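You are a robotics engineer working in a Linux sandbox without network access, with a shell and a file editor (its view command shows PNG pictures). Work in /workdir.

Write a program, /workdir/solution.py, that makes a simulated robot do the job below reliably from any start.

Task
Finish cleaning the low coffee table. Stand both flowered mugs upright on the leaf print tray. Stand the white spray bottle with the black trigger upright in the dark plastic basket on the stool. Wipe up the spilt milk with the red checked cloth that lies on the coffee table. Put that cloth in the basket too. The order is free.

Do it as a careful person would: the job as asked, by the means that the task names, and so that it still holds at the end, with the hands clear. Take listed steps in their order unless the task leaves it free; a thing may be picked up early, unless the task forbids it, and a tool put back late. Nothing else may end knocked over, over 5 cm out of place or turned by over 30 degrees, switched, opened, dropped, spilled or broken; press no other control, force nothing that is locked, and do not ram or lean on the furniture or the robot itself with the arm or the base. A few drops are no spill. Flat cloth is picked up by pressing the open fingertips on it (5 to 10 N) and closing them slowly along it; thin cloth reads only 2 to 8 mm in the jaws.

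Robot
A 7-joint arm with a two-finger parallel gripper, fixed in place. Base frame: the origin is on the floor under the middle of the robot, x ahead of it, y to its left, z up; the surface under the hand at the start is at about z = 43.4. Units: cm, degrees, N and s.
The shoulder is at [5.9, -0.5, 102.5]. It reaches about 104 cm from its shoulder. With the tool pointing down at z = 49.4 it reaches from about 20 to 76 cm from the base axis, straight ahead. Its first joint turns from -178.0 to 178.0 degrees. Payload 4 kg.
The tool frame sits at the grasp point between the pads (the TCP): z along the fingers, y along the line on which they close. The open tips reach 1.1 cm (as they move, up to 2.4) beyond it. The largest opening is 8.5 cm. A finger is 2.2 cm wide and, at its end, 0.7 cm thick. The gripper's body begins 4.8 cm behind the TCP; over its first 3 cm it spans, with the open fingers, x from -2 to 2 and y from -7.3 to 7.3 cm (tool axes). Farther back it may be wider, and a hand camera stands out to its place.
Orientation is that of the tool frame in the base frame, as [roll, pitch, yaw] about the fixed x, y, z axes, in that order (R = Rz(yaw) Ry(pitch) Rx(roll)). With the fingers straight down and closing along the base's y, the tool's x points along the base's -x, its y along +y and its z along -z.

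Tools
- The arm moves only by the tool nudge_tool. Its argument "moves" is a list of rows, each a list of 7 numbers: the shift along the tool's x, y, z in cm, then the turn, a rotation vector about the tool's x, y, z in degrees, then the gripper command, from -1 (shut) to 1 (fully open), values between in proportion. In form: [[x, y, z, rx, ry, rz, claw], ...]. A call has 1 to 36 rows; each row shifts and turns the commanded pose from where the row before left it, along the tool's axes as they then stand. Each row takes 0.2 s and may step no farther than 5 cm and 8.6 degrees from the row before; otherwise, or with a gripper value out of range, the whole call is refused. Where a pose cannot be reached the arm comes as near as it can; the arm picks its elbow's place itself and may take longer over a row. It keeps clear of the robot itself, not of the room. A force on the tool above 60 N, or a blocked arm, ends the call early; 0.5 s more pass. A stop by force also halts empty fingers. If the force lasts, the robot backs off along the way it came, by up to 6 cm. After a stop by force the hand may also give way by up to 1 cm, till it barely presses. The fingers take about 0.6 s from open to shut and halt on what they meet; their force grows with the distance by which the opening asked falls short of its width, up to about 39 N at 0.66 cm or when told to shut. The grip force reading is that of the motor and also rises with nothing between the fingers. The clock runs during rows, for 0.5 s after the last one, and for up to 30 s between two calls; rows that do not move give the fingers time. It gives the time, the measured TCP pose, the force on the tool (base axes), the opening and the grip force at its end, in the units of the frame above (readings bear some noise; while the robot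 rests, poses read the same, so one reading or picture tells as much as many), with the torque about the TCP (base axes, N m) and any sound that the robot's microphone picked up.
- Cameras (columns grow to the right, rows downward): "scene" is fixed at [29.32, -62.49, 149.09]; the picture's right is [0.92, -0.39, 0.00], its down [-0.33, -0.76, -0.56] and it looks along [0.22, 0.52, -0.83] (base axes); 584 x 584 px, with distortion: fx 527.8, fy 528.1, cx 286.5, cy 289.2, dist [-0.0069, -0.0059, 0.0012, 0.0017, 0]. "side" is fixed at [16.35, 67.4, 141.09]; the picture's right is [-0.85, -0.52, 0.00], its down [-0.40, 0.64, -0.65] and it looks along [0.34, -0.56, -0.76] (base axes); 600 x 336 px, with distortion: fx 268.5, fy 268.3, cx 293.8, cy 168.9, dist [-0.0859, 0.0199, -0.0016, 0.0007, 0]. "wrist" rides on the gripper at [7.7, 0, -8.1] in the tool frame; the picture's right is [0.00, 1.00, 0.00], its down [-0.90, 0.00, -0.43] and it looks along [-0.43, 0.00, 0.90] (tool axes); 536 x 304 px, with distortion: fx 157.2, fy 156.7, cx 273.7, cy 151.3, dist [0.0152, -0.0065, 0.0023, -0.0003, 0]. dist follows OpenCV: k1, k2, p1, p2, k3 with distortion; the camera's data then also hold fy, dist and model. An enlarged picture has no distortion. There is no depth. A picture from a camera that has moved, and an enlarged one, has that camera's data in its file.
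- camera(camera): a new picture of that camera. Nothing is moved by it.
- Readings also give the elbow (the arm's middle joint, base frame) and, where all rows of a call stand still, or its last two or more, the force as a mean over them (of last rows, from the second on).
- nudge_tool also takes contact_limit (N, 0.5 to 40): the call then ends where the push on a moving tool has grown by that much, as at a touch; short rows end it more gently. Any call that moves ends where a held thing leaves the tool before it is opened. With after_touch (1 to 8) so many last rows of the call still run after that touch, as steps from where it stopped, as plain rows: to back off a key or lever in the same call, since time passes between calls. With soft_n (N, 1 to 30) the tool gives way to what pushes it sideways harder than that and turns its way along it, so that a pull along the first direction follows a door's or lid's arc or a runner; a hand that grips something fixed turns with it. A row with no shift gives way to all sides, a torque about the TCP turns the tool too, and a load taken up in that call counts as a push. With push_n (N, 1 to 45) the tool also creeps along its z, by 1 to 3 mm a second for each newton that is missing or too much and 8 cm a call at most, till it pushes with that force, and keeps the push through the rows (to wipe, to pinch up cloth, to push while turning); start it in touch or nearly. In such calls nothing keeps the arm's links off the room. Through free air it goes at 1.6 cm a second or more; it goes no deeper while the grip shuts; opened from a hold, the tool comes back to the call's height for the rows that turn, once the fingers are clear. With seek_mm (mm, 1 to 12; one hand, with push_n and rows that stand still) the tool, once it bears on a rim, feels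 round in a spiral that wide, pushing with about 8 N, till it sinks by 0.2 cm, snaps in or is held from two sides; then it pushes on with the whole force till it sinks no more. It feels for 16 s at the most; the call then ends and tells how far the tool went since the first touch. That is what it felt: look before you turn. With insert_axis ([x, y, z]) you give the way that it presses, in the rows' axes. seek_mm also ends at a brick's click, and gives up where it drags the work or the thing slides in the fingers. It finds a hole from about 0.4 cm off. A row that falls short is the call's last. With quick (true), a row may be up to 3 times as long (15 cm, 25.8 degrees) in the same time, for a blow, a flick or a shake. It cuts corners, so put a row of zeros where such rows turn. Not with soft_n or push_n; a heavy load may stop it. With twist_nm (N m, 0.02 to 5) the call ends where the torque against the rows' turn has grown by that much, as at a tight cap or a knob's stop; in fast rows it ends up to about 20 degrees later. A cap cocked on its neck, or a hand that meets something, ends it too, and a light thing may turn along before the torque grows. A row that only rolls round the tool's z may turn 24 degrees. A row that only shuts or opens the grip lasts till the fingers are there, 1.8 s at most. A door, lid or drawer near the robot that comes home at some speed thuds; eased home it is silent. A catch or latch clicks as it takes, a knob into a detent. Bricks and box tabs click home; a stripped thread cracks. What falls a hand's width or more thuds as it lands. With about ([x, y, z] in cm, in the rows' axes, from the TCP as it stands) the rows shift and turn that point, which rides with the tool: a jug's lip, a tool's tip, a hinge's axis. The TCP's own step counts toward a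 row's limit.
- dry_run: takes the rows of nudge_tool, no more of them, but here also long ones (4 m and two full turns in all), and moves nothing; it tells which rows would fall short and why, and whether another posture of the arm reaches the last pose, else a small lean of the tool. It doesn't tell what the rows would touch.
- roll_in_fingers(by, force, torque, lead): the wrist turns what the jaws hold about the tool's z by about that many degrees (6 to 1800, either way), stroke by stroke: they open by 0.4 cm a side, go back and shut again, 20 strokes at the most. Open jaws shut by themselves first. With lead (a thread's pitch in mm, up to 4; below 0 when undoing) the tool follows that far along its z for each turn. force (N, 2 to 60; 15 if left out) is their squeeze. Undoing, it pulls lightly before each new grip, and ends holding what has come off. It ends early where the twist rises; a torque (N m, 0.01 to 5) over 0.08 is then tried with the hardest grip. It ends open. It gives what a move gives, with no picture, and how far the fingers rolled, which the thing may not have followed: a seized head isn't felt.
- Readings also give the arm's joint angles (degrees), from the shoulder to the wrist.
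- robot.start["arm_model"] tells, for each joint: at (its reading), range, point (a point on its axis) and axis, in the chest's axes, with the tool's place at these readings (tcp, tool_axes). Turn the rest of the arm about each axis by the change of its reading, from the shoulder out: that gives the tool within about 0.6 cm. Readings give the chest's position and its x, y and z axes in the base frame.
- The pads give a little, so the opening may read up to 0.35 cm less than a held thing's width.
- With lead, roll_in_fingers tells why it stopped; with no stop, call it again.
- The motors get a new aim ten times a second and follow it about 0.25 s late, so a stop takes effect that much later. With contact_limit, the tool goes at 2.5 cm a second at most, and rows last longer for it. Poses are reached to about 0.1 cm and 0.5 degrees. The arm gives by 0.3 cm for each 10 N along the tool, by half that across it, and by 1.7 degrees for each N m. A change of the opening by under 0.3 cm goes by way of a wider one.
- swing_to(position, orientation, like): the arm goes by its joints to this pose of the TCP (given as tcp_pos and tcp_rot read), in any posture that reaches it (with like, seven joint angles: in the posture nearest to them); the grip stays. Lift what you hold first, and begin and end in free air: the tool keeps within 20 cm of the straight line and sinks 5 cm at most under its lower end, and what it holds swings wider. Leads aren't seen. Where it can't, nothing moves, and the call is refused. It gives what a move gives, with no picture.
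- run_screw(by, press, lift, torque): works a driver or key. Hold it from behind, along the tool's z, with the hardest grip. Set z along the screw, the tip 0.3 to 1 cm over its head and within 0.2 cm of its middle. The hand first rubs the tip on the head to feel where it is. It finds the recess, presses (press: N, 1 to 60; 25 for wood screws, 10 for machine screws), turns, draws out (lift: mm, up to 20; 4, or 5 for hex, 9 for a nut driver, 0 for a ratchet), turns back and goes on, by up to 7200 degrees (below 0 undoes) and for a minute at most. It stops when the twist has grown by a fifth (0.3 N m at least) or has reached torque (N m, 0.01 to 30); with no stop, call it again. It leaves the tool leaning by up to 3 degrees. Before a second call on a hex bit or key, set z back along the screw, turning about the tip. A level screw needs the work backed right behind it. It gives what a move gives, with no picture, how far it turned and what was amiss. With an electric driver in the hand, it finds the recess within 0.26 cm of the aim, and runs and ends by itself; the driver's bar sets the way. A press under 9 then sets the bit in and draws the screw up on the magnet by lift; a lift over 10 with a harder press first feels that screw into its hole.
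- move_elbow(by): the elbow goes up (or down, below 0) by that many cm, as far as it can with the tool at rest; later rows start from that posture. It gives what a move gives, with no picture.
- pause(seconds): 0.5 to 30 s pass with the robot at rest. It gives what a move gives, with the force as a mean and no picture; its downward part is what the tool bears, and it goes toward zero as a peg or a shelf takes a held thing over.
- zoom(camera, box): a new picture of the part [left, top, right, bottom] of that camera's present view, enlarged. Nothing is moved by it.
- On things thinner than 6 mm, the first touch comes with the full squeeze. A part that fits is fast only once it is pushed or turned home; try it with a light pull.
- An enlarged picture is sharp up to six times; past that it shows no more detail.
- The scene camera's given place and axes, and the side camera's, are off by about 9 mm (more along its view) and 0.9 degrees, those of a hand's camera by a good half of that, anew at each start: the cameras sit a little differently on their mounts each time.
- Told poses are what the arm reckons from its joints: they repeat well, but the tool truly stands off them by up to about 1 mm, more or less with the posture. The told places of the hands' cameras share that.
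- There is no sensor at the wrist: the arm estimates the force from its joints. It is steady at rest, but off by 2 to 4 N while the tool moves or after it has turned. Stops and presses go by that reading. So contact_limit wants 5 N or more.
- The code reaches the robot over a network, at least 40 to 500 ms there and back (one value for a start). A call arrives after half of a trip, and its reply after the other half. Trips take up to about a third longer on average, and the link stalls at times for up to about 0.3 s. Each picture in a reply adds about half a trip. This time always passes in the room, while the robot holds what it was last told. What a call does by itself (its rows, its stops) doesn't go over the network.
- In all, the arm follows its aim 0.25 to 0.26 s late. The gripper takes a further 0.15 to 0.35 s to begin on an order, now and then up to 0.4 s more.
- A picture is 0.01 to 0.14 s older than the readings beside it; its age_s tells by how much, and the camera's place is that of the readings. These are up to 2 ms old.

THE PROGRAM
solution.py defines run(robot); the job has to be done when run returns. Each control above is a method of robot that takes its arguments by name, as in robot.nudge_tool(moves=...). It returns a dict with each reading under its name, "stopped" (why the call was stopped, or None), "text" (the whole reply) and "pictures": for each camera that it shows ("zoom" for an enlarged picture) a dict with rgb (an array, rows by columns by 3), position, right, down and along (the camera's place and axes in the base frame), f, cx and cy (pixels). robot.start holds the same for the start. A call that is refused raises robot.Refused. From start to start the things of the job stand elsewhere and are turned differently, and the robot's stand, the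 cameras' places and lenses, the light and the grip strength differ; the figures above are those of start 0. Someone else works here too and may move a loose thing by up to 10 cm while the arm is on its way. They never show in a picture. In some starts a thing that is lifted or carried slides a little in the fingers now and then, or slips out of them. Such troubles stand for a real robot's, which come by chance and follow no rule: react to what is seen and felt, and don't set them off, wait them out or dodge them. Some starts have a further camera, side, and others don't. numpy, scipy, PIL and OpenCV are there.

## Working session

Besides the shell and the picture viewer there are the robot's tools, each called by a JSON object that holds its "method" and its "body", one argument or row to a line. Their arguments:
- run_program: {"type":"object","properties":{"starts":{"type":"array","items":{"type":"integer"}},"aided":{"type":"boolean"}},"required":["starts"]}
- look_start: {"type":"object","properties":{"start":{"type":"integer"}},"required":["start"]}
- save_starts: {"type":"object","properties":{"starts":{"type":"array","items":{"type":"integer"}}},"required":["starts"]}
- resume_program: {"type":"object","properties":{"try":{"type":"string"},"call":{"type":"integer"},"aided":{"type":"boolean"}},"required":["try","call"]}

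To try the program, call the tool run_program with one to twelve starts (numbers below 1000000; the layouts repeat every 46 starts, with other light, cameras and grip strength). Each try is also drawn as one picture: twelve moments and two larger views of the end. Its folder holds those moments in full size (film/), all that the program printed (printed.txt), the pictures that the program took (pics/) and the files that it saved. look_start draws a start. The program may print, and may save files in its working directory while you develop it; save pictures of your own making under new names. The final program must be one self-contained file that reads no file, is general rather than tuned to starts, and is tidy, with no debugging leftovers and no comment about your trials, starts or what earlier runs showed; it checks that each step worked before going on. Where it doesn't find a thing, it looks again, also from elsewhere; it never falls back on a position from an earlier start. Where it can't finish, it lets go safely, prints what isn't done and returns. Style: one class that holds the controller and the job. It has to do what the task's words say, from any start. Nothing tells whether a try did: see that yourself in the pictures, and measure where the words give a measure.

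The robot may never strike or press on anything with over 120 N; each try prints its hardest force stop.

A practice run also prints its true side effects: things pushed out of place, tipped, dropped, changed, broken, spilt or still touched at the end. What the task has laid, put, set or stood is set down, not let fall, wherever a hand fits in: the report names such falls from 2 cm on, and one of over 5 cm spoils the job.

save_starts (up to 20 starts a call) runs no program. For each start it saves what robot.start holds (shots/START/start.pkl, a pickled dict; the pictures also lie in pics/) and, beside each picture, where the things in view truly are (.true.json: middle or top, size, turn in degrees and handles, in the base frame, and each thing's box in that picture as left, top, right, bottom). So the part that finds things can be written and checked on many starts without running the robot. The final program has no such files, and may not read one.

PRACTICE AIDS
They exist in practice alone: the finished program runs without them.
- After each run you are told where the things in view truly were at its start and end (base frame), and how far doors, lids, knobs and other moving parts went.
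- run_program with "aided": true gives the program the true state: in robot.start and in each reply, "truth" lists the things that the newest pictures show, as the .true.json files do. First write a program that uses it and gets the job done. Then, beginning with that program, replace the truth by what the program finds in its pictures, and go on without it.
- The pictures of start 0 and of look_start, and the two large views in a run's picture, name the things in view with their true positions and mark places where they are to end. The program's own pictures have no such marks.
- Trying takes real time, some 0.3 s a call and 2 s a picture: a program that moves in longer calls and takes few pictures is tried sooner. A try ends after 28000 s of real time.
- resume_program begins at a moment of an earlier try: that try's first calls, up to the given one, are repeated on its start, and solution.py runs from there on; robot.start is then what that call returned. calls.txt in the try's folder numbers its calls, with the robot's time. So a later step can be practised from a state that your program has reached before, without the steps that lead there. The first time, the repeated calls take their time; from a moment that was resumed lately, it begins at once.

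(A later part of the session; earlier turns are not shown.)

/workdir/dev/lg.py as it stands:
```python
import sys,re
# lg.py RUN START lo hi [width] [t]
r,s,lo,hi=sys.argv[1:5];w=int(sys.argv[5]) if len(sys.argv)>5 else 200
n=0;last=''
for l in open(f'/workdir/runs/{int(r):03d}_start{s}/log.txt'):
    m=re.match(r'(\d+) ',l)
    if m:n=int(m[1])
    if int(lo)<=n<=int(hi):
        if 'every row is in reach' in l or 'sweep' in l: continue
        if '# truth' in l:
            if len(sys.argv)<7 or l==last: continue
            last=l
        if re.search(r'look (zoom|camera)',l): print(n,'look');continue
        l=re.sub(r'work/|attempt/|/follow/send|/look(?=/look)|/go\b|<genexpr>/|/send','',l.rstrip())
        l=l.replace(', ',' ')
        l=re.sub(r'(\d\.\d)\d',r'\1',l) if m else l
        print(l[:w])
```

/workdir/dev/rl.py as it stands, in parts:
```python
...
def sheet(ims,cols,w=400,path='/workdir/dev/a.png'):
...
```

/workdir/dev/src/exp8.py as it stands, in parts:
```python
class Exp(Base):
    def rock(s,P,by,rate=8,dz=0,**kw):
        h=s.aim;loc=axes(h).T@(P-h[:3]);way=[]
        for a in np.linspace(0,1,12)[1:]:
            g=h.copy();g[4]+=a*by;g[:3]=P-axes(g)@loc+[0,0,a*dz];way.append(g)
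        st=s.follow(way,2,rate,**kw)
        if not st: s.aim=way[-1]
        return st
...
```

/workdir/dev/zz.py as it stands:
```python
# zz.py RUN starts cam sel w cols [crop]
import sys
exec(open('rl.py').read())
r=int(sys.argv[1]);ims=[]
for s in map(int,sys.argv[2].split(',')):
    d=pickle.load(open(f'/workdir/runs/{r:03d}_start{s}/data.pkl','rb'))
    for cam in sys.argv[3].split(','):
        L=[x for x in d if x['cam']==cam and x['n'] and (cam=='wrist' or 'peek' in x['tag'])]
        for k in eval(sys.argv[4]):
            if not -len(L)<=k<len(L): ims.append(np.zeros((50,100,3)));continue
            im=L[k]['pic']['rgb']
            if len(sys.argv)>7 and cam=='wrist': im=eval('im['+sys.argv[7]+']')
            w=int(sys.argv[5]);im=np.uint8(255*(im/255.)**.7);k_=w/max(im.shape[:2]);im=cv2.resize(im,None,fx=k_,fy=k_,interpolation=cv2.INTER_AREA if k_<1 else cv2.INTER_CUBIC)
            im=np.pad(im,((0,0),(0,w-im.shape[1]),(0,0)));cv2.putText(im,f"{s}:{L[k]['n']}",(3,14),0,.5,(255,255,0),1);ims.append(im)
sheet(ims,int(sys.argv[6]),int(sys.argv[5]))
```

{"method": "run_program", "body": {
  "starts": [20,66,112,0,46,92,23,69,115],
  "aided": true
}}

```text
start 20: the program ran to its end; ended at 291 s after 92 calls; force stops 0; side effects: mug tipped; mug is still touched; cloth was laid on the spill, not wiped over it; picture: runs/026_start20/film.png
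truly, at the start (base frame, cm): flowered mug middle [56.2, 55.4, 47.7], turned -133.0 degrees; leaf print tray top [74.0, 31.5, 43.7], turned -90.0 degrees; flowered mug middle [49.9, 10.9, 47.7], turned 31.0 degrees; spray bottle middle [77.0, 1.5, 52.0], turned -90.0 degrees; plastic basket top [57.8, -41.6, 45.3], turned -178.0 degrees; checked cloth middle [57.0, -4.9, 43.5], its own corners [[43.9, 8.7, 43.8], [43.3, -17.3, 43.5], [69.5, -18.1, 43.5], [69.9, 8.0, 43.5]], 100% lying open; plastic basket middle [57.8, -41.6, 50.7], turned -178.0 degrees
truly, at the end (base frame, cm): flowered mug middle [56.2, 55.4, 47.7], turned -133.0 degrees; leaf print tray top [74.0, 31.5, 43.7], turned -90.0 degrees; flowered mug middle [88.3, 19.6, 112.3], turned 93.0 degrees; spray bottle middle [77.0, 1.5, 52.0], turned -90.0 degrees; plastic basket top [57.8, -41.6, 45.3], turned -178.0 degrees; checked cloth middle [94.1, 15.4, 99.6], its own corners [[91.7, 16.4, 107.6], [93.4, 21.0, 90.5], [98.2, 14.5, 83.8], [96.5, 12.9, 97.7]], 14% lying open; plastic basket middle [57.8, -41.6, 50.7], turned -178.0 degrees
truly, parts that move: black spray trigger turns from 0 (shut) to 22 (open) degrees: -0 at the start, -0 to -0 on the way, -0 at the end; black spray nozzle turns from 0 (shut) to 90 (open) degrees: 90 at the start, 90 to 90 on the way, 90 at the end
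20 stuck 11 7.25

start 66: the program ran to its end; ended at 91 s after 32 calls; force stops 0; side effects: mug is still touched; cloth was laid on the spill, not wiped over it; picture: runs/026_start66/film.png
truly, at the start (base frame, cm): flowered mug middle [56.2, 55.4, 47.7], turned -133.0 degrees; leaf print tray top [74.0, 31.5, 43.7], turned -90.0 degrees; flowered mug middle [49.9, 10.9, 47.7], turned 31.0 degrees; spray bottle middle [77.0, 1.5, 52.0], turned -90.0 degrees; plastic basket top [57.8, -41.6, 45.3], turned -178.0 degrees; checked cloth middle [57.0, -4.9, 43.5], its own corners [[43.9, 8.7, 43.8], [43.3, -17.3, 43.5], [69.5, -18.0, 43.5], [69.9, 8.0, 43.5]], 100% lying open; plastic basket middle [57.8, -41.6, 50.7], turned -178.0 degrees
truly, at the end (base frame, cm): flowered mug middle [56.2, 55.4, 47.7], turned -133.0 degrees; leaf print tray top [74.0, 31.5, 43.7], turned -90.0 degrees; flowered mug middle [72.4, 13.9, 83.6], turned -103.0 degrees; spray bottle middle [77.0, 1.5, 52.0], turned -90.0 degrees; plastic basket top [57.8, -41.6, 45.3], turned -178.0 degrees; checked cloth middle [72.3, 18.5, 64.4], its own corners [[76.6, 19.2, 82.3], [75.4, 25.1, 57.3], [66.5, 21.2, 48.1], [78.9, 20.1, 62.5]], 14% lying open; plastic basket middle [57.8, -41.6, 50.7], turned -178.0 degrees; black spray nozzle middle [77.0, 7.4, 64.0], turned to 90.0 degrees (shut 0.0, open 90.0); black spray trigger middle [77.0, 6.3, 60.6], turned to -0.0 degrees (shut 0.0, open 22.0); spray head middle [77.0, 2.3, 54.6], turned -90.0 degrees; leaf print tray middle [74.0, 31.5, 44.2], turned -90.0 degrees
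truly, parts that move: black spray trigger turns from 0 (shut) to 22 (open) degrees: -0 at the start, -0 to -0 on the way, -0 at the end; black spray nozzle turns from 0 (shut) to 90 (open) degrees: 90 at the start, 90 to 90 on the way, 90 at the end
EXC Refused('row 1 steps farther than a row can; nothing moved') []

start 112: the program ran to its end; ended at 287 s after 118 calls; force stops 0; side effects: mug tipped; mug is still touched; cloth was laid on the spill, not wiped over it; picture: runs/026_start112/film.png
truly, at the start (base frame, cm): flowered mug middle [56.2, 55.4, 47.7], turned -133.0 degrees; leaf print tray top [74.0, 31.5, 43.7], turned -90.0 degrees; flowered mug middle [49.9, 10.9, 47.7], turned 31.0 degrees; spray bottle middle [77.0, 1.5, 52.0], turned -90.0 degrees; plastic basket top [57.8, -41.6, 45.3], turned -178.0 degrees; checked cloth middle [57.0, -4.9, 43.5], its own corners [[43.9, 8.7, 43.8], [43.3, -17.3, 43.5], [69.5, -18.0, 43.5], [69.9, 8.0, 43.5]], 100% lying open; plastic basket middle [57.8, -41.6, 50.7], turned -178.0 degrees; spray head middle [77.0, 2.3, 54.6], turned -90.0 degrees; black spray nozzle middle [77.0, 7.4, 64.0], turned to 90.0 degrees (shut 0.0, open 90.0); black spray trigger middle [77.0, 6.3, 60.6], turned to -0.0 degrees (shut 0.0, open 22.0)
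truly, at the end (base frame, cm): flowered mug middle [56.2, 55.4, 47.7], turned -133.0 degrees; leaf print tray top [73.8, 34.2, 43.7], turned -93.0 degrees; flowered mug middle [87.8, 21.4, 112.0], turned 109.0 degrees; spray bottle middle [69.8, 12.1, 52.0], turned -76.0 degrees; plastic basket top [57.8, -41.6, 45.3], turned -178.0 degrees; checked cloth middle [92.5, 17.4, 99.0], its own corners [[91.4, 19.5, 107.0], [96.1, 18.5, 89.8], [90.7, 20.7, 83.0], [91.7, 19.6, 96.8]], 11% lying open; plastic basket middle [57.8, -41.6, 50.7], turned -178.0 degrees
truly, parts that move: black spray nozzle turns from 0 (shut) to 90 (open) degrees: 90 at the start, 90 to 90 on the way, 90 at the end; black spray trigger turns from 0 (shut) to 22 (open) degrees: -0 at the start, -0 to -0 on the way, -0 at the end
112 stuck 13 7.28

start 0: the program ran to its end; ended at 82 s after 20 calls; force stops 0; side effects: mug is still touched; cloth was laid on the spill, not wiped over it; picture: runs/026_start0/film.png
truly, at the start (base frame, cm): flowered mug middle [43.1, 44.7, 47.7], turned -122.0 degrees; leaf print tray top [67.6, 40.9, 43.7], turned 75.0 degrees; flowered mug middle [59.5, 10.6, 47.7], turned -82.0 degrees; spray bottle middle [77.0, -1.7, 52.0], turned -90.0 degrees; plastic basket top [61.4, -43.3, 45.3], turned 81.0 degrees; checked cloth middle [57.4, -4.4, 43.7], its own corners [[44.9, 9.5, 43.5], [43.6, -16.2, 43.5], [69.6, -17.7, 43.5], [69.0, 8.3, 43.5]], 98% lying open; plastic basket middle [61.4, -43.3, 50.7], turned 81.0 degrees; black spray nozzle middle [77.0, 4.2, 64.0], turned to 90.0 degrees (shut 0.0, open 90.0); spray head middle [77.0, -0.9, 54.6], turned -90.0 degrees; black spray trigger middle [77.0, 3.1, 60.6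], turned to -0.0 degrees (shut 0.0, open 22.0)
truly, at the end (base frame, cm): flowered mug middle [43.1, 44.7, 47.7], turned -122.0 degrees; leaf print tray top [67.6, 40.9, 43.7], turned 75.0 degrees; flowered mug middle [70.9, 16.8, 83.4], turned 138.0 degrees; spray bottle middle [77.0, -1.7, 52.0], turned -90.0 degrees; plastic basket top [61.4, -43.3, 45.3], turned 81.0 degrees; checked cloth middle [68.0, 18.8, 67.5], its own corners [[74.0, 17.4, 67.4], [63.2, 20.6, 52.9], [66.0, 17.4, 55.9], [70.4, 20.5, 74.0]], 16% lying open; plastic basket middle [61.4, -43.3, 50.7], turned 81.0 degrees; black spray nozzle middle [77.0, 4.2, 64.0], turned to 90.0 degrees (shut 0.0, open 90.0); black spray trigger middle [77.0, 3.1, 60.6], turned to -0.0 degrees (shut 0.0, open 22.0); spray head middle [77.0, -0.9, 54.6], turned -90.0 degrees
truly, parts that move: black spray nozzle turns from 0 (shut) to 90 (open) degrees: 90 at the start, 90 to 90 on the way, 90 at the end; black spray trigger turns from 0 (shut) to 22 (open) degrees: -0 at the start, -0 to -0 on the way, -0 at the end
EXC Refused('row 1 steps farther than a row can; nothing moved') []

start 46: the program ran to its end; ended at 273 s after 121 calls; force stops 0; side effects: mug tipped; mug is still touched; cloth was laid on the spill, not wiped over it; picture: runs/026_start46/film.png
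truly, at the start (base frame, cm): flowered mug middle [43.1, 44.7, 47.7], turned -122.0 degrees; leaf print tray top [67.6, 40.9, 43.7], turned 75.0 degrees; flowered mug middle [59.5, 10.6, 47.7], turned -82.0 degrees; spray bottle middle [77.0, -1.7, 52.0], turned -90.0 degrees; plastic basket top [61.4, -43.3, 45.3], turned 81.0 degrees; checked cloth middle [57.4, -4.4, 43.7], its own corners [[44.9, 9.5, 43.5], [43.6, -16.2, 43.5], [69.6, -17.7, 43.5], [69.0, 8.3, 43.5]], 98% lying open; plastic basket middle [61.4, -43.3, 50.7], turned 81.0 degrees; black spray nozzle middle [77.0, 4.2, 64.0], turned to 90.0 degrees (shut 0.0, open 90.0); spray head middle [77.0, -0.9, 54.6], turned -90.0 degrees; black spray trigger middle [77.0, 3.1, 60.6], turned to -0.0 degrees (shut 0.0, open 22.0)
truly, at the end (base frame, cm): flowered mug middle [43.1, 44.7, 47.7], turned -122.0 degrees; leaf print tray top [67.6, 40.9, 43.7], turned 75.0 degrees; flowered mug middle [88.7, 17.6, 111.1], turned -77.0 degrees; spray bottle middle [77.0, -1.7, 52.0], turned -90.0 degrees; plastic basket top [61.4, -43.3, 45.3], turned 81.0 degrees; checked cloth middle [91.0, 11.5, 100.7], its own corners [[93.6, 14.7, 96.8], [94.7, 11.7, 86.0], [87.9, 13.5, 89.7], [95.9, 12.3, 108.3]], 14% lying open; plastic basket middle [61.4, -43.3, 50.7], turned 81.0 degrees
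truly, parts that move: black spray nozzle turns from 0 (shut) to 90 (open) degrees: 90 at the start, 90 to 90 on the way, 90 at the end; black spray trigger turns from 0 (shut) to 22 (open) degrees: -0 at the start, -0 to -0 on the way, -0 at the end
46 stuck 20 7.2

start 92: the program ran to its end; ended at 279 s after 111 calls; force stops 0; side effects: mug tipped; mug is still touched; cloth was laid on the spill, not wiped over it; picture: runs/026_start92/film.png
truly, at the start (base frame, cm): flowered mug middle [43.1, 44.7, 47.7], turned -122.0 degrees; leaf print tray top [67.6, 40.9, 43.7], turned 75.0 degrees; flowered mug middle [59.5, 10.5, 47.7], turned -82.0 degrees; spray bottle middle [77.0, -1.7, 52.0], turned -90.0 degrees; plastic basket top [61.4, -43.3, 45.3], turned 81.0 degrees; checked cloth middle [57.4, -4.5, 43.7], its own corners [[44.9, 9.5, 43.5], [43.6, -16.2, 43.5], [69.6, -17.7, 43.5], [69.0, 8.2, 43.5]], 98% lying open; plastic basket middle [61.4, -43.3, 50.7], turned 81.0 degrees
truly, at the end (base frame, cm): flowered mug middle [43.1, 44.7, 47.7], turned -122.0 degrees; leaf print tray top [67.6, 40.9, 43.7], turned 75.0 degrees; flowered mug middle [88.8, 17.1, 110.8], turned -76.0 degrees; spray bottle middle [77.0, -1.7, 52.0], turned -90.0 degrees; plastic basket top [61.4, -43.3, 45.3], turned 81.0 degrees; checked cloth middle [92.2, 12.4, 99.9], its own corners [[88.8, 14.4, 97.1], [91.2, 15.5, 85.0], [89.3, 9.8, 88.6], [93.4, 17.5, 108.2]], 14% lying open; plastic basket middle [61.4, -43.3, 50.7], turned 81.0 degrees
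truly, parts that move: black spray trigger turns from 0 (shut) to 22 (open) degrees: -0 at the start, -0 to -0 on the way, -0 at the end; black spray nozzle turns from 0 (shut) to 90 (open) degrees: 90 at the start, 90 to 90 on the way, 90 at the end
92 stuck 12 7.2

start 23: the program ran to its end; ended at 74 s after 22 calls; force stops 0; side effects: spray tipped; mug is still touched; cloth was laid on the spill, not wiped over it; picture: runs/026_start23/film.png
truly, at the start (base frame, cm): flowered mug middle [51.1, 46.0, 47.7], turned -130.0 degrees; leaf print tray top [71.1, 46.7, 43.7], turned -89.0 degrees; flowered mug middle [48.5, 25.0, 47.7], turned -72.0 degrees; spray bottle middle [76.3, 5.0, 52.0], turned -90.0 degrees; plastic basket top [66.8, -25.7, 45.3], turned 155.0 degrees; checked cloth middle [62.2, 10.5, 44.5], its own corners [[48.6, 23.2, 46.2], [48.7, 0.3, 43.5], [74.3, -2.4, 43.5], [74.0, 21.8, 43.5]], 87% lying open; plastic basket middle [66.8, -25.7, 50.7], turned 155.0 degrees; black spray nozzle middle [76.3, 10.9, 64.0], turned to 90.0 degrees (shut 0.0, open 90.0); spray head middle [76.3, 5.8, 54.6], turned -90.0 degrees; black spray trigger middle [76.3, 9.8, 60.6], turned to -0.0 degrees (shut 0.0, open 22.0)
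truly, at the end (base frame, cm): flowered mug middle [51.1, 46.0, 47.7], turned -130.0 degrees; leaf print tray top [71.1, 46.7, 43.7], turned -89.0 degrees; flowered mug middle [61.0, 36.9, 83.1], turned -176.0 degrees; spray bottle middle [60.8, 35.4, 49.2], turned 90.0 degrees; plastic basket top [66.8, -25.7, 45.3], turned 155.0 degrees; checked cloth middle [58.5, 36.7, 63.5], its own corners [[55.4, 35.7, 82.6], [60.4, 40.8, 60.0], [63.1, 42.7, 47.4], [54.0, 38.6, 57.2]], 11% lying open; plastic basket middle [66.8, -25.7, 50.7], turned 155.0 degrees; black spray trigger middle [52.3, 32.1, 53.0], turned to -0.0 degrees (shut 0.0, open 22.0); black spray nozzle middle [49.0, 31.5, 54.1], turned to 90.0 degrees (shut 0.0, open 90.0); spray head middle [58.3, 34.9, 49.9], turned 90.0 degrees; leaf print tray middle [71.1, 46.7, 44.2], turned -89.0 degrees
truly, parts that move: black spray nozzle turns from 0 (shut) to 90 (open) degrees: 90 at the start, 90 to 90 on the way, 90 at the end; black spray trigger turns from 0 (shut) to 22 (open) degrees: -0 at the start, -0 to -0 on the way, -0 at the end
EXC Refused('row 1 steps farther than a row can; nothing moved') []

start 69: the program ran to its end; ended at 274 s after 129 calls; force stops 0; side effects: spray tipped; mug tipped; mug is still touched; spray was dropped, not set down; cloth was laid on the spill, not wiped over it; picture: runs/026_start69/film.png
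truly, at the start (base frame, cm): flowered mug middle [51.1, 46.0, 47.7], turned -130.0 degrees; leaf print tray top [71.1, 46.7, 43.7], turned -89.0 degrees; flowered mug middle [48.5, 25.0, 47.7], turned -72.0 degrees; spray bottle middle [76.3, 5.0, 52.0], turned -90.0 degrees; plastic basket top [66.8, -25.7, 45.3], turned 155.0 degrees; checked cloth middle [62.2, 10.5, 44.5], its own corners [[48.6, 23.2, 46.2], [48.7, 0.3, 43.5], [74.3, -2.4, 43.5], [74.0, 21.8, 43.5]], 87% lying open; plastic basket middle [66.8, -25.7, 50.7], turned 155.0 degrees; black spray nozzle middle [76.3, 10.9, 64.0], turned to 90.0 degrees (shut 0.0, open 90.0); spray head middle [76.3, 5.8, 54.6], turned -90.0 degrees; black spray trigger middle [76.3, 9.8, 60.6], turned to -0.0 degrees (shut 0.0, open 22.0)
truly, at the end (base frame, cm): flowered mug middle [51.1, 46.1, 47.7], turned -128.0 degrees; leaf print tray top [70.9, 46.9, 43.7], turned -90.0 degrees; flowered mug middle [77.9, 44.3, 111.8], turned -56.0 degrees; spray bottle middle [82.5, 42.9, 82.1], turned -59.0 degrees; plastic basket top [66.8, -25.7, 45.3], turned 155.0 degrees; checked cloth middle [80.5, 41.9, 96.7], its own corners [[81.5, 43.4, 116.3], [76.0, 39.9, 93.2], [81.3, 36.6, 79.7], [87.5, 42.7, 92.1]], 11% lying open; plastic basket middle [66.8, -25.7, 50.7], turned 155.0 degrees; black spray nozzle middle [87.8, 47.7, 93.5], turned to 90.0 degrees (shut 0.0, open 90.0); black spray trigger middle [86.1, 46.8, 90.5], turned to -0.0 degrees (shut 0.0, open 22.0); spray head middle [83.9, 43.6, 84.3], turned -59.0 degrees
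truly, parts that move: black spray nozzle turns from 0 (shut) to 90 (open) degrees: 90 at the start, 90 to 90 on the way, 90 at the end; black spray trigger turns from 0 (shut) to 22 (open) degrees: -0 at the start, -0 to -0 on the way, -0 at the end
69 stuck 22 7.2

start 115: the program ran to its end; ended at 85 s after 34 calls; force stops 0; side effects: spray tipped; mug tipped; cloth on the floor; mug is still touched; cloth was laid on the spill, not wiped over it; picture: runs/026_start115/film.png
truly, at the start (base frame, cm): flowered mug middle [51.1, 46.0, 47.7], turned -130.0 degrees; leaf print tray top [71.1, 46.7, 43.7], turned -89.0 degrees; flowered mug middle [48.5, 25.0, 47.7], turned -72.0 degrees; spray bottle middle [76.3, 5.0, 52.0], turned -90.0 degrees; plastic basket top [66.8, -25.7, 45.3], turned 155.0 degrees; checked cloth middle [62.2, 10.5, 44.5], its own corners [[48.6, 23.2, 46.2], [48.7, 0.3, 43.5], [74.3, -2.4, 43.5], [74.0, 21.7, 43.5]], 87% lying open; plastic basket middle [66.8, -25.7, 50.7], turned 155.0 degrees; spray head middle [76.3, 5.8, 54.6], turned -90.0 degrees; black spray nozzle middle [76.3, 10.9, 64.0], turned to 90.0 degrees (shut 0.0, open 90.0); black spray trigger middle [76.3, 9.8, 60.6], turned to -0.0 degrees (shut 0.0, open 22.0)
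truly, at the end (base frame, cm): flowered mug middle [51.1, 46.0, 47.7], turned -130.0 degrees; leaf print tray top [71.1, 46.7, 43.7], turned -89.0 degrees; flowered mug middle [70.8, 40.6, 133.0], turned -8.0 degrees; spray bottle middle [21.2, 31.6, 3.9], turned 72.0 degrees; plastic basket top [66.8, -25.7, 45.3], turned 155.0 degrees; checked cloth middle [12.4, 26.0, 3.5], its own corners [[1.1, 14.9, 6.2], [0.9, 29.7, 0.1], [22.5, 36.4, 3.7], [15.5, 19.9, 0.4]], 45% lying open; plastic basket middle [66.8, -25.7, 50.7], turned 155.0 degrees
truly, parts that move: black spray nozzle turns from 0 (shut) to 90 (open) degrees: 90 at the start, 90 to 90 on the way, 90 at the end; black spray trigger turns from 0 (shut) to 22 (open) degrees: -0 at the start, -0 to -0 on the way, -0 at the end
115 FREE 3 84.2
```

```bash
cd /workdir/dev
python3 lg.py 26 115 14 34 170; python3 - <<'E'
exec(open('rl.py').read())
import glob
fs=sorted(glob.glob('/workdir/runs/026_start115/film/*.png'))[4:]
sheet([cv2.imread(f)[...,::-1] for f in fs],4,330);print(fs)
E
```

```text
14 path 3  t 44.6 [73.4 43.3 125.0] [-0.3 -65.1 -147.0] F [0.1 2.2 -2.8] w 7.2 22.3 j [44 44 20 90 -4 -67 -12]
15 send 1  t 45.5 [73.5 43.1 124.9] [0.5 -65.4 -147.7] F [-0.2 1.2 -4.1] w 7.2 22.5 j [44 44 20 90 -3 -67 -12]
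16 cl camera {'camera': 'scene'}
17 look
18 path 7  t 48.7 [74.9 44.0 120.2] [-74.8 10.8 -54.3] F [-1.3 0.3 -5.1] w 7.2 22.1 j [22 44 -18 89 2 -57 -90]
19 shake 12 {'quick': True} t 51.7 [74.7 44.4 120.3] [-74.2 11.0 -53.7] F [-3.1 2.3 -4.9] w 7.2 23.1 j [22 45 -17 89 2 -58 -91]
20 path 10  t 55.2 [74.7 44.0 121.0] [72.6 -8.5 125.1] F [1.7 3.1 -1.7] w 7.2 22.1 j [61 52 50 90 -4 -58 46]
21 shake 12 {'quick': True} t 59.9 [74.8 43.6 120.9] [73.2 -8.2 124.7] F [0.8 -0.2 -4.6] w 7.2 22.8 j [61 51 51 91 -4 -58 46]
22 path 4  t 61.9 [74.6 44.0 121.0] [0.5 -73.2 -147.5] F [-0.6 4.3 -2.2] w 7.2 23.0 j [44 44 19 90 -1 -59 -13]
23 send 1  t 62.7 [74.8 44.0 120.7] [0.7 -73.3 -148.0] F [0.1 2.3 -6.2] w 7.2 22.8 j [44 44 19 90 -1 -59 -12]
24 cl camera {'camera': 'scene'}
25 look
26 path 8  t 65.5 [74.4 43.8 101.8] [115.2 -40.0 105.6] F [-0.8 4.2 -2.4] w 7.2 22.6 j [50 46 30 90 23 -27 8]
27 shake 12 {'quick': True} t 70.3 [74.4 44.0 101.5] [115.2 -39.7 105.5] F [-0.6 2.4 0.6] w 7.2 22.7 j [51 46 31 90 23 -27 7] heard: thud thud thud
28 path 18  t 75.8 [67.9 39.6 134.1] [-35.7 28.0 -24.2] F [-1.7 -1.7 -3.2] w 7.2 23.4 j [-2 86 -100 88 45 -58 -63]
29 shake 12 {'quick': True} t 80.2 [67.8 39.7 134.1] [-35.6 28.0 -24.4] F [-2.5 -1.7 -3.4] w 7.2 23.0 j [-2 86 -99 88 45 -59 -63]
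30 path 7  t 83.3 [67.9 39.6 134.1] [-0.3 -44.3 -147.6] F [1.5 2.7 -1.2] w 7.2 22.8 j [38 43 9 90 -4 -88 -5]
31 send 1  t 84.2 [67.9 39.7 134.2] [0.3 -43.8 -147.6] F [1.0 2.6 -1.7] w 7.2 22.5 j [38 43 9 89 -3 -88 -5]
32 cl camera {'camera': 'scene'}
33 look
34 look
['/workdir/runs/026_start115/film/04_35s.png', '/workdir/runs/026_start115/film/05_46s.png', '/workdir/runs/026_start115/film/06_52s.png', '/workdir/runs/026_start115/film/07_63s.png', '/workdir/runs/026_start115/film/08_70s.png', '/workdir/runs/026_start115/film/09_76s.png', '/workdir/runs/026_start115/film/10_84s.png', '/workdir/runs/026_start115/film/11_85s.png']
```

View /workdir/dev/a.png

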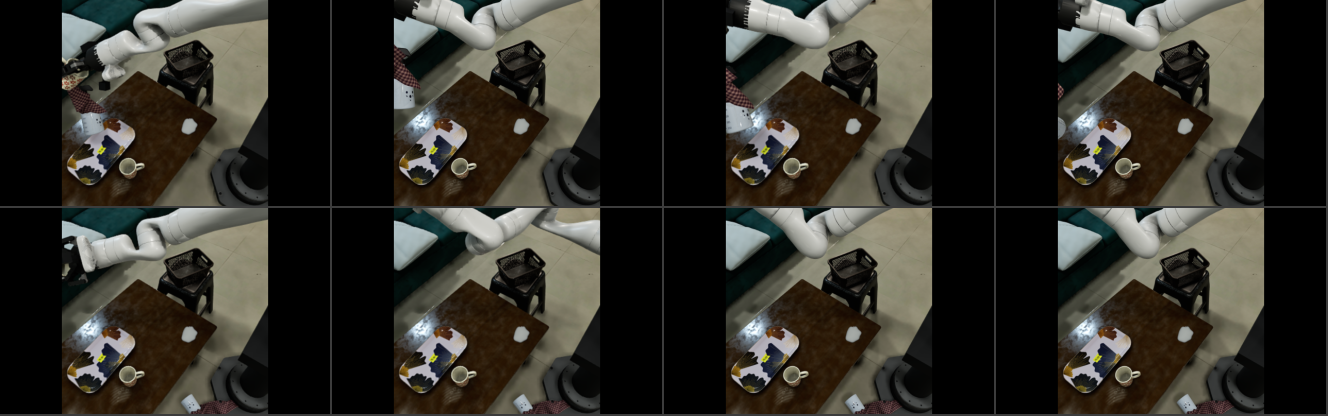

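```bash
cd /workdir; cat dev/src/exp8.py; for d in runs/015_*; do echo $d; head -c 900 $d/printed.txt; done; cat dev/zs.py; ls runs/015_start0 runs/015_start0/pics
```

```text
class Exp(Base):
    def rock(s,P,by,rate=8,dz=0,**kw):
        h=s.aim;loc=axes(h).T@(P-h[:3]);way=[]
        for a in np.linspace(0,1,12)[1:]:
            g=h.copy();g[4]+=a*by;g[:3]=P-axes(g)@loc+[0,0,a*dz];way.append(g)
        st=s.follow(way,2,rate,**kw)
        if not st: s.aim=way[-1]
        return st
    def work(s):
        s.begin();s.pick=lambda:min(s.T['mug'],key=lambda m:norm(m.xy-s.c0));th=s.pick();d=s.v;A=s.st();O=[];R=3.65;L=7.2
        def log(v=True):
            r=s.reading;O.append([round(s.measured()[4]),[round(f) for f in r['force']],r['gripper_width'],(s.st()-A)[[0,1,3]].round(1).tolist()])
            if v: s.views(np.r_[th.xy+5*d,49],12)
        if unit(th.yaw)@d>.7: d=unit(th.yaw);R=6.8;L=6
        hd=bearing(d)
        def tip(a,z,lean=0,ext=2.3):
            h=pose([*(th.xy+a*d),43.4+z],hd,lean);h[:3]-=ext*axes(h)[:,2];return h
        s.claw=0.4;s.travel(tip(R+L,11),72);s.follow([tip(R+L,3)],8);s.follow([tip(R+L,-.6)],2,contact_limit=7)
        w=s.grip(0,10,push_n=8);s.aim=s.measured()
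        s.follow([tip(R+L,2),tip(R+L+1.5,2)],3);log(0);th2=s.pick()
        P=np.r_[th.xy+(R+L+1.5)*d,45.4]
        s.rock(P,15,15);s.rock(P,35,4,contact_limit=6);log()
        rim=np.r_[th2.xy+R*d,51.9]
        for k in range(9):
            dz=np.clip((s.reading['force'][2]-42)/25,-1.2,.5)
            if s.rock(rim,4,dz=dz): O.append('stop');break
            rim[2]+=dz;log(k%2==0)
            if s.reading['gripper_width']<.05: break
        s.follow([s.measured()],2);s.rock(np.r_[th2.xy+R*d,51.9],-20);s.follow([s.aim+np.r_[0,0,1,0,0,0]],2);s.rock(s.aim[:3],-s.aim[4],15);log(0);s.follow([s.aim+np.r_[5*d,0,0,0,0]],3);log()
        print(w,d.round(1));[print(o) for o in O]
runs/015_start0
0.19 [ 0.1 -1. ]
[0, [-1, 3, -2], 0.19, [-0.1, -1.5, 0.0]]
[29, [0, 0, 2], 0.19, [-0.1, -1.5, 0.0]]
[31, [-1, -2, 22], 0.19, [0.0, -1.6, 3.0]]
[33, [-3, -5, 34], 0.19, [0.1, -1.6, 4.0]]
[41, [0, 0, 10], 0.19, [0.5, -2.6, 22.0]]
[42, [-5, -2, 31], 0.19, [0.5, -2.6, 23.0]]
[44, [-4, -12, 42], 0.19, [0.5, -2.4, 21.0]]
stop
[0, [0, -1, 2], 0.19, [0.5, -1.2, 12.0]]
[0, [-2, 1, 0], 0.19, [0.9, -4.2, 10.0]]
runs/015_start20
0.3 [-0. -1.]
[0, [-1, 1, -2], 0.3, [-0.2, -1.6, 0.0]]
[35, [1, 0, 2], 0.3, [-0.2, -2.2, 0.0]]
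[37, [-2, -4, 22], 0.3, [-0.2, -2.2, 0.0]]
[39, [-6, -1, 35], 0.3, [-0.2, -2.1, 0.0]]
[42, [-5, -1, 36], 0.3, [-0.1, -2.2, 0.0]]
[46, [-1, -4, 39], 0.3, [-0.1, -2.1, 0.0]]
[48, [0, -19, 48], 0.3, [-0.2, -2.0, 1.0]]
[53, [-4, 7, 37], 0.3, [-0.1, -1.0, 0.0]]
stop
[0, [2, -1, 0], 0.3, [0.1, -0.7, 0.0]]
[0, [2, 0, 0], 0.3, [-0.3, -3.8, 0.0]]
runs/015_start24
0.79 [-0. -1.]
[0, [0, 0, 1], 0.76, [-0.0, -1.6, 0.0]]
[38, [1, 0, 1], 0.76, [-0.0, -1.4, 0.0]]
[42, [0, 0, 3], 0.76, [-0.1, -1.2, 0.0]]
[44, [-4, -4, 21], 0.76, [-0.1, -1.2, 0.0]]
[46, [0, 2, 30], 0.23, [0.4, -0.2, 4.0]]
stop
[1, [0, 0, 1], 0.23, [0.7, 2.1, 0.0]]
[1, [0, 2, 0], 0.23, [0.9, -1.0, 0.0]]
runs/015_start3
0.43 [-0.7 -0.7]
[0, [1, 1, -1], 0.22, [-1.0, -0.8, 0.0]]
[38, [-1, 0, 2], 0.22, [-1.1, -0.8, 0.0]]
[41, [-3, 0, 20], 0.22, [-1.1, -0.8, 0.0]]
[43, [-5, 1, 31], 0.22, [-1.0, -0.8, 0.0]]
[46, [-5, 1, 38], 0.22, [-1.0, -0.8, 0.0]]
[49, [-3, -2, 37], 0.22, [-1.0, -0.8, 0.0]]
[51, [-15, -14, 52], 0.22, [-0.8, -0.7, 3.0]]
[54, [-10, -8, 49], 0.22, [-0.1, -0.1, 5.0]]
[58, [-8, -8, 52], 0.22, [0.1, -0.0, 8.0]]
stop
[0, [1, 0, 0], 0.22, [-1.3, -1.5, 0.0]]
[0, [3, 2, 0], 0.22, [-2.2, -2.3, 0.0]]
import sys
from common import *
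run=sys.argv[1];starts=sys.argv[2].split(',');w=int(sys.argv[3]);cols=int(sys.argv[4]);sel=eval(sys.argv[5]) if len(sys.argv)>5 else None
pat=sys.argv[6] if len(sys.argv)>6 else 'zoom'
ims=[]
for s in starts:
    fs=sorted(glob.glob(f'/workdir/runs/{run}_start{s}/pics/*{pat}.png'))
    if sel is not None: fs=[fs[k] for k in sel if -len(fs)<=k<len(fs)]
    for f in fs:
        i=cv2.imread(f)[...,::-1];i=gam(cv2.resize(i,None,fx=w/i.shape[1],fy=w/i.shape[1],interpolation=cv2.INTER_AREA)).copy();cv2.putText(i,s+':'+os.path.basename(f)[:3],(3,14),0,.5,(255,255,0),1);ims.append(i)
sheet(ims,cols,'/workdir/dev/a.png')
runs/015_start0:
calls.txt
data.pkl
film
film.png
log.txt
pics
printed.txt
solution.py

runs/015_start0/pics:
000_scene.json
000_scene.png
000_side.json
000_side.png
000_wrist.json
000_wrist.png
003_wrist.json
003_wrist.png
004_wrist.json
004_wrist.png
013_wrist.json
013_wrist.png
017_wrist.json
017_wrist.png
018_zoom.json
018_zoom.png
019_zoom.json
019_zoom.png
021_wrist.json
021_wrist.png
022_zoom.json
022_zoom.png
023_zoom.json
023_zoom.png
026_wrist.json
026_wrist.png
028_wrist.json
028_wrist.png
029_zoom.json
029_zoom.png
031_zoom.json
031_zoom.png
033_wrist.json
033_wrist.png
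035_wrist.json
035_wrist.png
037_zoom.json
037_zoom.png
038_zoom.json
038_zoom.png
045_wrist.json
045_wrist.png
048_wrist.json
048_wrist.png
049_zoom.json
049_zoom.png
050_zoom.json
050_zoom.png
```

```bash
cd /workdir/dev; python3 zs.py 015 0,20 260 5 "[0,2,4,6,8,1,3,5,7,9]"
```

```text
(no output)
```

View /workdir/dev/a.png

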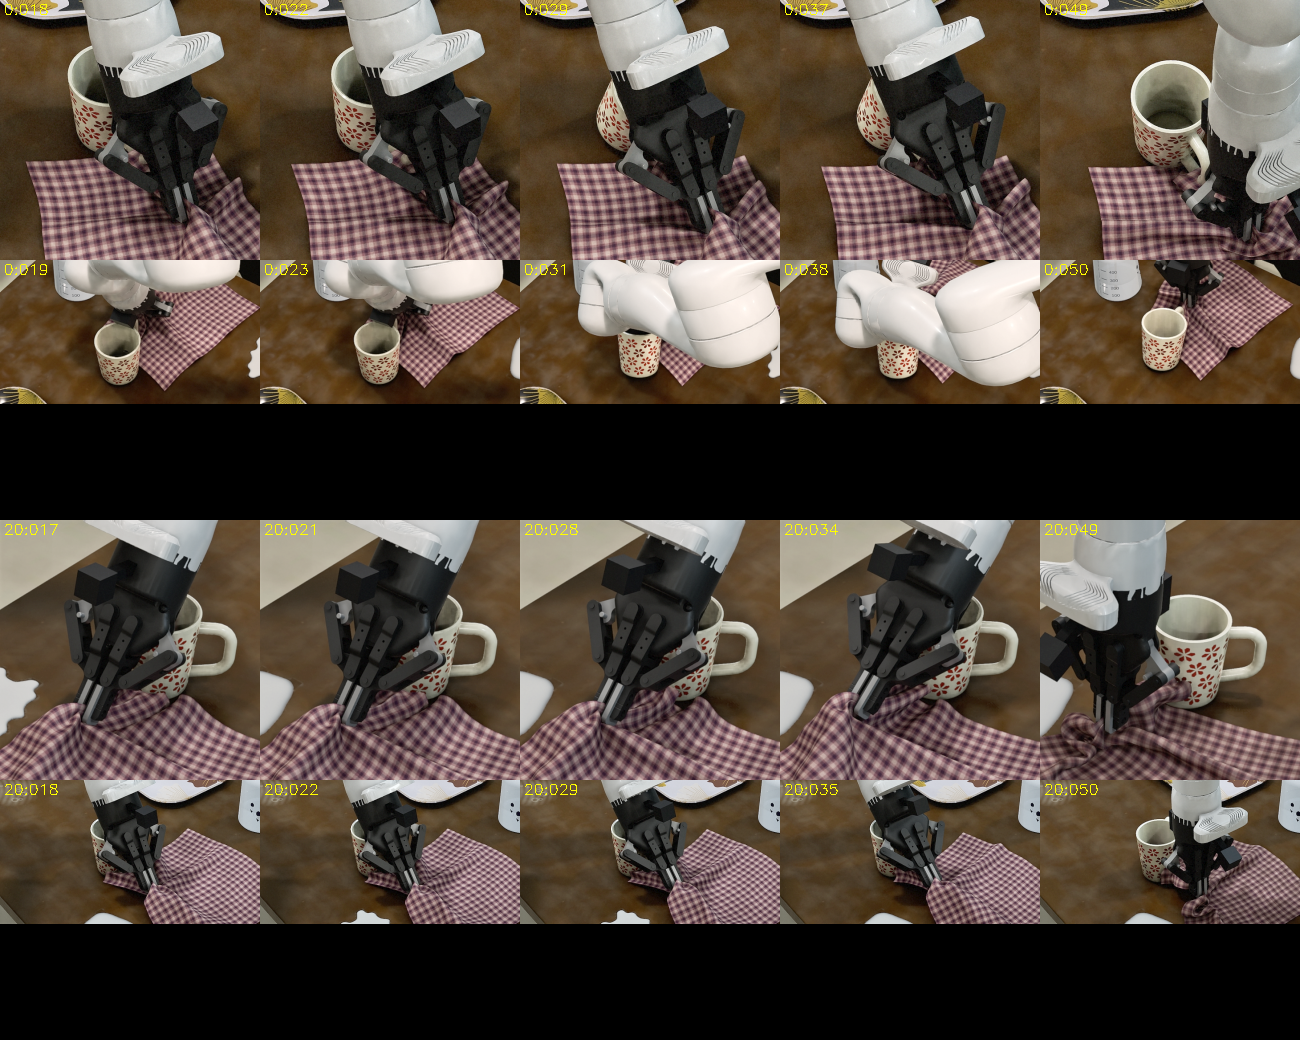

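```bash
cd /workdir/dev/src; grep -n "unit(th.yaw)" exp[2-9].py exp10.py | cut -c1-220; cat exp10.py | head -16 | cut -c1-260; cd ..; python3 zz.py 26 46,92,69 scene,side "[-2,-1]" 300 4
```

```text
exp4.py:5:        if unit(th.yaw)@d>.7:
exp4.py:6:            d=unit(th.yaw);P=np.r_[th.xy+5*d,47]
exp6.py:13:        if unit(th.yaw)@d>.7: d=unit(th.yaw);R=6.8
exp8.py:14:        if unit(th.yaw)@d>.7: d=unit(th.yaw);R=6.8;L=6
exp9.py:6:        if unit(th.yaw)@d>.7: d=unit(th.yaw);R=6.8;L=10;Z=6
exp10.py:4:        mu=(th.xy-s.c0)@u;handle=unit(th.yaw)@v>.7
exp10.py:11:        if handle: entry=np.r_[th.xy+5.8*unit(th.yaw),46.]
class Exp(Base):
    def work(s):
        s.begin();s.pick=lambda:min(s.T['mug'],key=lambda m:norm(m.xy-s.c0));th=s.pick();u,v=s.u,s.v;A=s.st();O=[]
        mu=(th.xy-s.c0)@u;handle=unit(th.yaw)@v>.7
        side=1 if mu<4 else -1
        pu=np.clip(mu+side*11,-11.8,11.8);P=s.c0+pu*u-10.3*v
        obs=s.others(None)
        h=min((pose([*P,45],polar(P)[1]+t,l) for t in range(-120,121,10) for l in(0,)),key=lambda h:strain(h)*.3+crowding(clearance(h,4.5,obs)))
        s.claw=0.;s.travel(raised(h,58),72);s.follow([raised(h,48)],8);s.follow([raised(h,44.6)],2,contact_limit=7)
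        w=s.grip(0,10,push_n=8);s.aim=s.measured()
        if handle: entry=np.r_[th.xy+5.8*unit(th.yaw),46.]
        else: entry=np.r_[th.xy+3.3*unit(bearing(v*.75+side*u*.66)),44.]
        L=norm(P-entry[:2]);d=(P-entry[:2])/L
        def at(a,z=0):
            q=entry+L*np.r_[np.cos(np.radians(a))*d,np.sin(np.radians(a))]+[0,0,2+z];return np.r_[q,h[3:]]
        def log(pic=True):
```

View /workdir/dev/a.png

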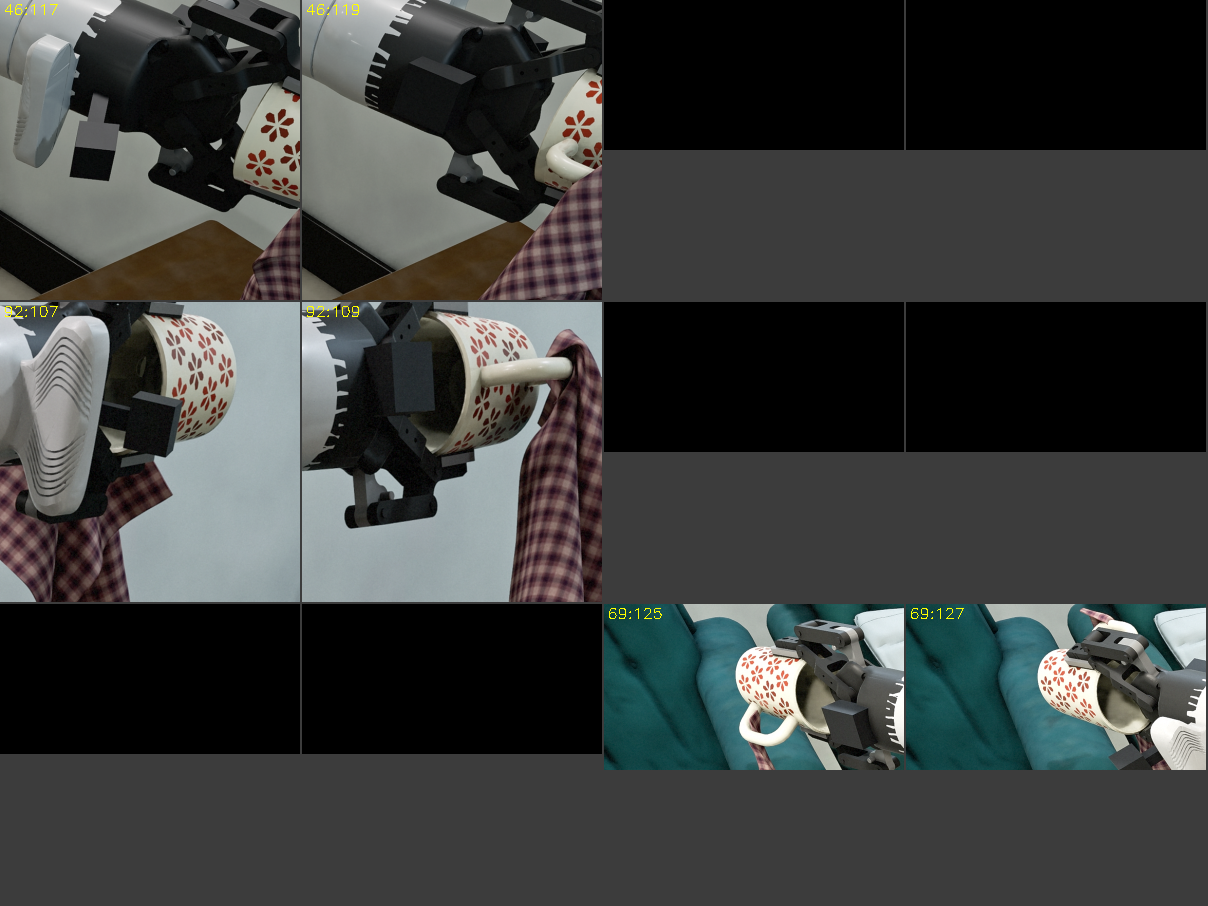

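```bash
cd /workdir
grep -H -B2 "left the tool" runs/0*/log.txt | cut -c1-330 | sed 's/work\/attempt\///' | head -50; grep -h "follow" runs/025_start158/log.txt | cut -c1-300 | head -5
```

```text
runs/007_start1/log.txt-59 work/move/truth camera {'camera': 'wrist'} 
runs/007_start1/log.txt-   # [('mug', [33.7, -14.5], 43.7, 173.0, 0), ('mug', [76.5, 0.9], 43.4, -157.0, 0), ('tray', [34.0, -20.8], 43.4, -87.0, 0), ('bottle', [42.7, 50.0], 45.3, 234.0, 0), ('basket', [47.8, 50.1], 45.0, 182.0, 0), ('cloth', [52.8, 15.2], 43.4, 0, 0)]
runs/007_start1/log.txt:60 work/move/follow 7  t 95.1 [76.49, 0.79, 60.38] [179.8, -10.1, 7.8] F [-0.8, -1.8, -3.0] w 0.0 26.6 j [-2, 78, -5, 52, 6, 40, 5] stopped in row 7: the held thing left the tool; the commanded pose is now the measured one
--
runs/018_start5/log.txt-101 put_away/set_down/best_of/best_of/can_follow dry_run {} every row is in reach
runs/018_start5/log.txt-   # best 0.0 of 0.0 [54.6  3.6 49.4  4.2  0.   0. ]
runs/018_start5/log.txt:102 put_away/set_down/travel/go/follow/send 18  t 149.9 [52.05, 24.41, 60.97] [180.0, 0.0, 78.5] F [1.7, -1.9, 1.1] w 0.0 26.9 j [30, 65, 4, 89, -7, 26, 57] stopped in row 8: the held thing left the tool; the commanded pose is now the measured one
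--
runs/018_start5/log.txt-261 put_away/set_down/best_of/best_of/can_follow dry_run {} every row is in reach
runs/018_start5/log.txt-   # best 1.4 of 1.4 [ -0.8  62.9  65.7 146.2  10.    0. ]
runs/018_start5/log.txt:262 put_away/set_down/go/follow/send 19  t 389.0 [32.92, 43.25, 79.8] [177.1, -12.4, 130.6] F [0.0, -1.9, -0.3] w 0.0 27.0 j [83, 51, 53, 100, -63, 60, 129] stopped in row 7: the held thing left the tool; the commanded pose is now the measured one
--
runs/018_start5/log.txt-292 put_away/set_down/best_of/best_of/can_follow dry_run {} every row is in reach
runs/018_start5/log.txt-   # best 1.4 of 1.4 [ -0.8  62.9  65.7 146.2  10.    0. ]
runs/018_start5/log.txt:293 put_away/set_down/go/follow/send 19  t 435.4 [33.29, 44.57, 79.92] [176.5, -12.7, 122.8] F [0.9, 1.0, -1.2] w 0.0 24.0 j [85, 53, 56, 100, -67, 60, 122] stopped in row 7: the held thing left the tool; the commanded pose is now the measured one
--
runs/018_start9/log.txt-52 put_away/set_down/best_of/best_of/can_follow dry_run {} every row is in reach
runs/018_start9/log.txt-   # best 0.0 of 0.0 [ 57.1 -41.2  65.7 -38.9   0.    0. ]
runs/018_start9/log.txt:53 put_away/set_down/travel/go/follow/send 20  t 80.0 [80.61, -12.77, 79.19] [-172.7, -0.5, -88.5] F [-0.9, -2.5, 0.7] w 0.0 19.4 j [-7, 75, 19, 23, -20, 77, -74] stopped in row 8: the held thing left the tool; the commanded pose is now the measured one
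--
runs/019_start31/log.txt-98 put_away/pick_up/grip/send 8  t 164.2 [64.9, 3.79, 49.1] [179.9, -0.1, 21.2] F [-0.8, 0.4, -1.2] w 7.32 11.7 j [0, 85, -8, 62, 15, 34, 8] mean force: [-0.59, 0.25, -1.07]
runs/019_start31/log.txt-99 put_away/pick_up/grip/send 3  t 165.8 [64.9, 3.79, 49.08] [179.9, 0.0, 21.2] F [-0.7, 0.3, -1.5] w 7.36 30.0 j [0, 85, -8, 62, 15, 34, 8] mean force: [-0.67, 0.33, -1.38]
runs/019_start31/log.txt:100 put_away/set_down/go/follow/send 11  t 168.6 [65.06, 3.8, 59.56] [-180.0, -0.3, 21.1] F [-0.4, 0.8, -0.2] w 0.0 23.2 j [-2, 73, -10, 70, 16, 38, 7] stopped in row 10: the held thing left the tool; the commanded pose is now the measured one
--
runs/019_start5/log.txt-56 put_away/set_down/carry_home/best_of/best_of/can_follow dry_run {} every row is in reach
runs/019_start5/log.txt-   # best 0.0 of 0.0 [54.7  3.7 49.4  4.3 25.   0. ]
runs/019_start5/log.txt:57 put_away/set_down/carry_home/travel/go/follow/send 13  t 87.9 [56.74, 4.8, 61.93] [179.8, -24.8, 2.8] F [0.0, -1.0, -0.6] w 0.0 27.1 j [-3, 64, -13, 116, -24, -27, 26] stopped in row 13: the held thing left the tool; the commanded pose is now the measured one
--
runs/025_start158/log.txt-5 work/grip/send 5  t 16.4 [48.23, 9.87, 49.18] [179.9, -0.1, 86.0] F [-1.3, -2.8, 0.9] w 7.25 10.6 j [12, 78, -2, 98, 21, 4, 53] mean force: [-0.94, -1.59, 1.03]
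runs/025_start158/log.txt-6 work/grip/send 3  t 17.9 [48.22, 9.87, 49.15] [179.9, 0.0, 86.0] F [-1.4, -2.3, 1.7] w 7.28 33.9 j [12, 78, -2, 98, 21, 4, 53] mean force: [-1.4, -2.38, 1.4]
runs/025_start158/log.txt:7 work/follow/send 17  t 20.1 [48.4, 9.93, 61.73] [179.4, -0.1, 86.0] F [2.1, -0.5, 2.1] w 0.0 27.8 j [10, 60, -5, 107, 22, 12, 53] stopped in row 8: the held thing left the tool; the commanded pose is now the measured one
3 work/travel/go/follow/send 12  t 11.0 [48.17, 9.79, 58.0] [180.0, -0.1, 86.0] F [0.1, -1.6, -0.8] w 8.53 0.0 j [10, 66, -4, 105, 20, 10, 54] 
4 work/follow/send 10  t 13.7 [48.21, 9.92, 49.13] [180.0, -0.1, 86.0] F [-1.3, -0.8, 0.6] w 8.53 0.0 j [12, 78, -2, 98, 21, 4, 53] 
7 work/follow/send 17  t 20.1 [48.4, 9.93, 61.73] [179.4, -0.1, 86.0] F [2.1, -0.5, 2.1] w 0.0 27.8 j [10, 60, -5, 107, 22, 12, 53] stopped in row 8: the held thing left the tool; the commanded pose is now the measured one
8 work/follow/send 20  t 24.9 [87.84, 19.21, 88.98] [-180.0, -69.5, 13.4] F [-1.9, 1.0, 1.3] w 0.0 27.8 j [7, 59, -10, 84, -4, -32, 12] 
```

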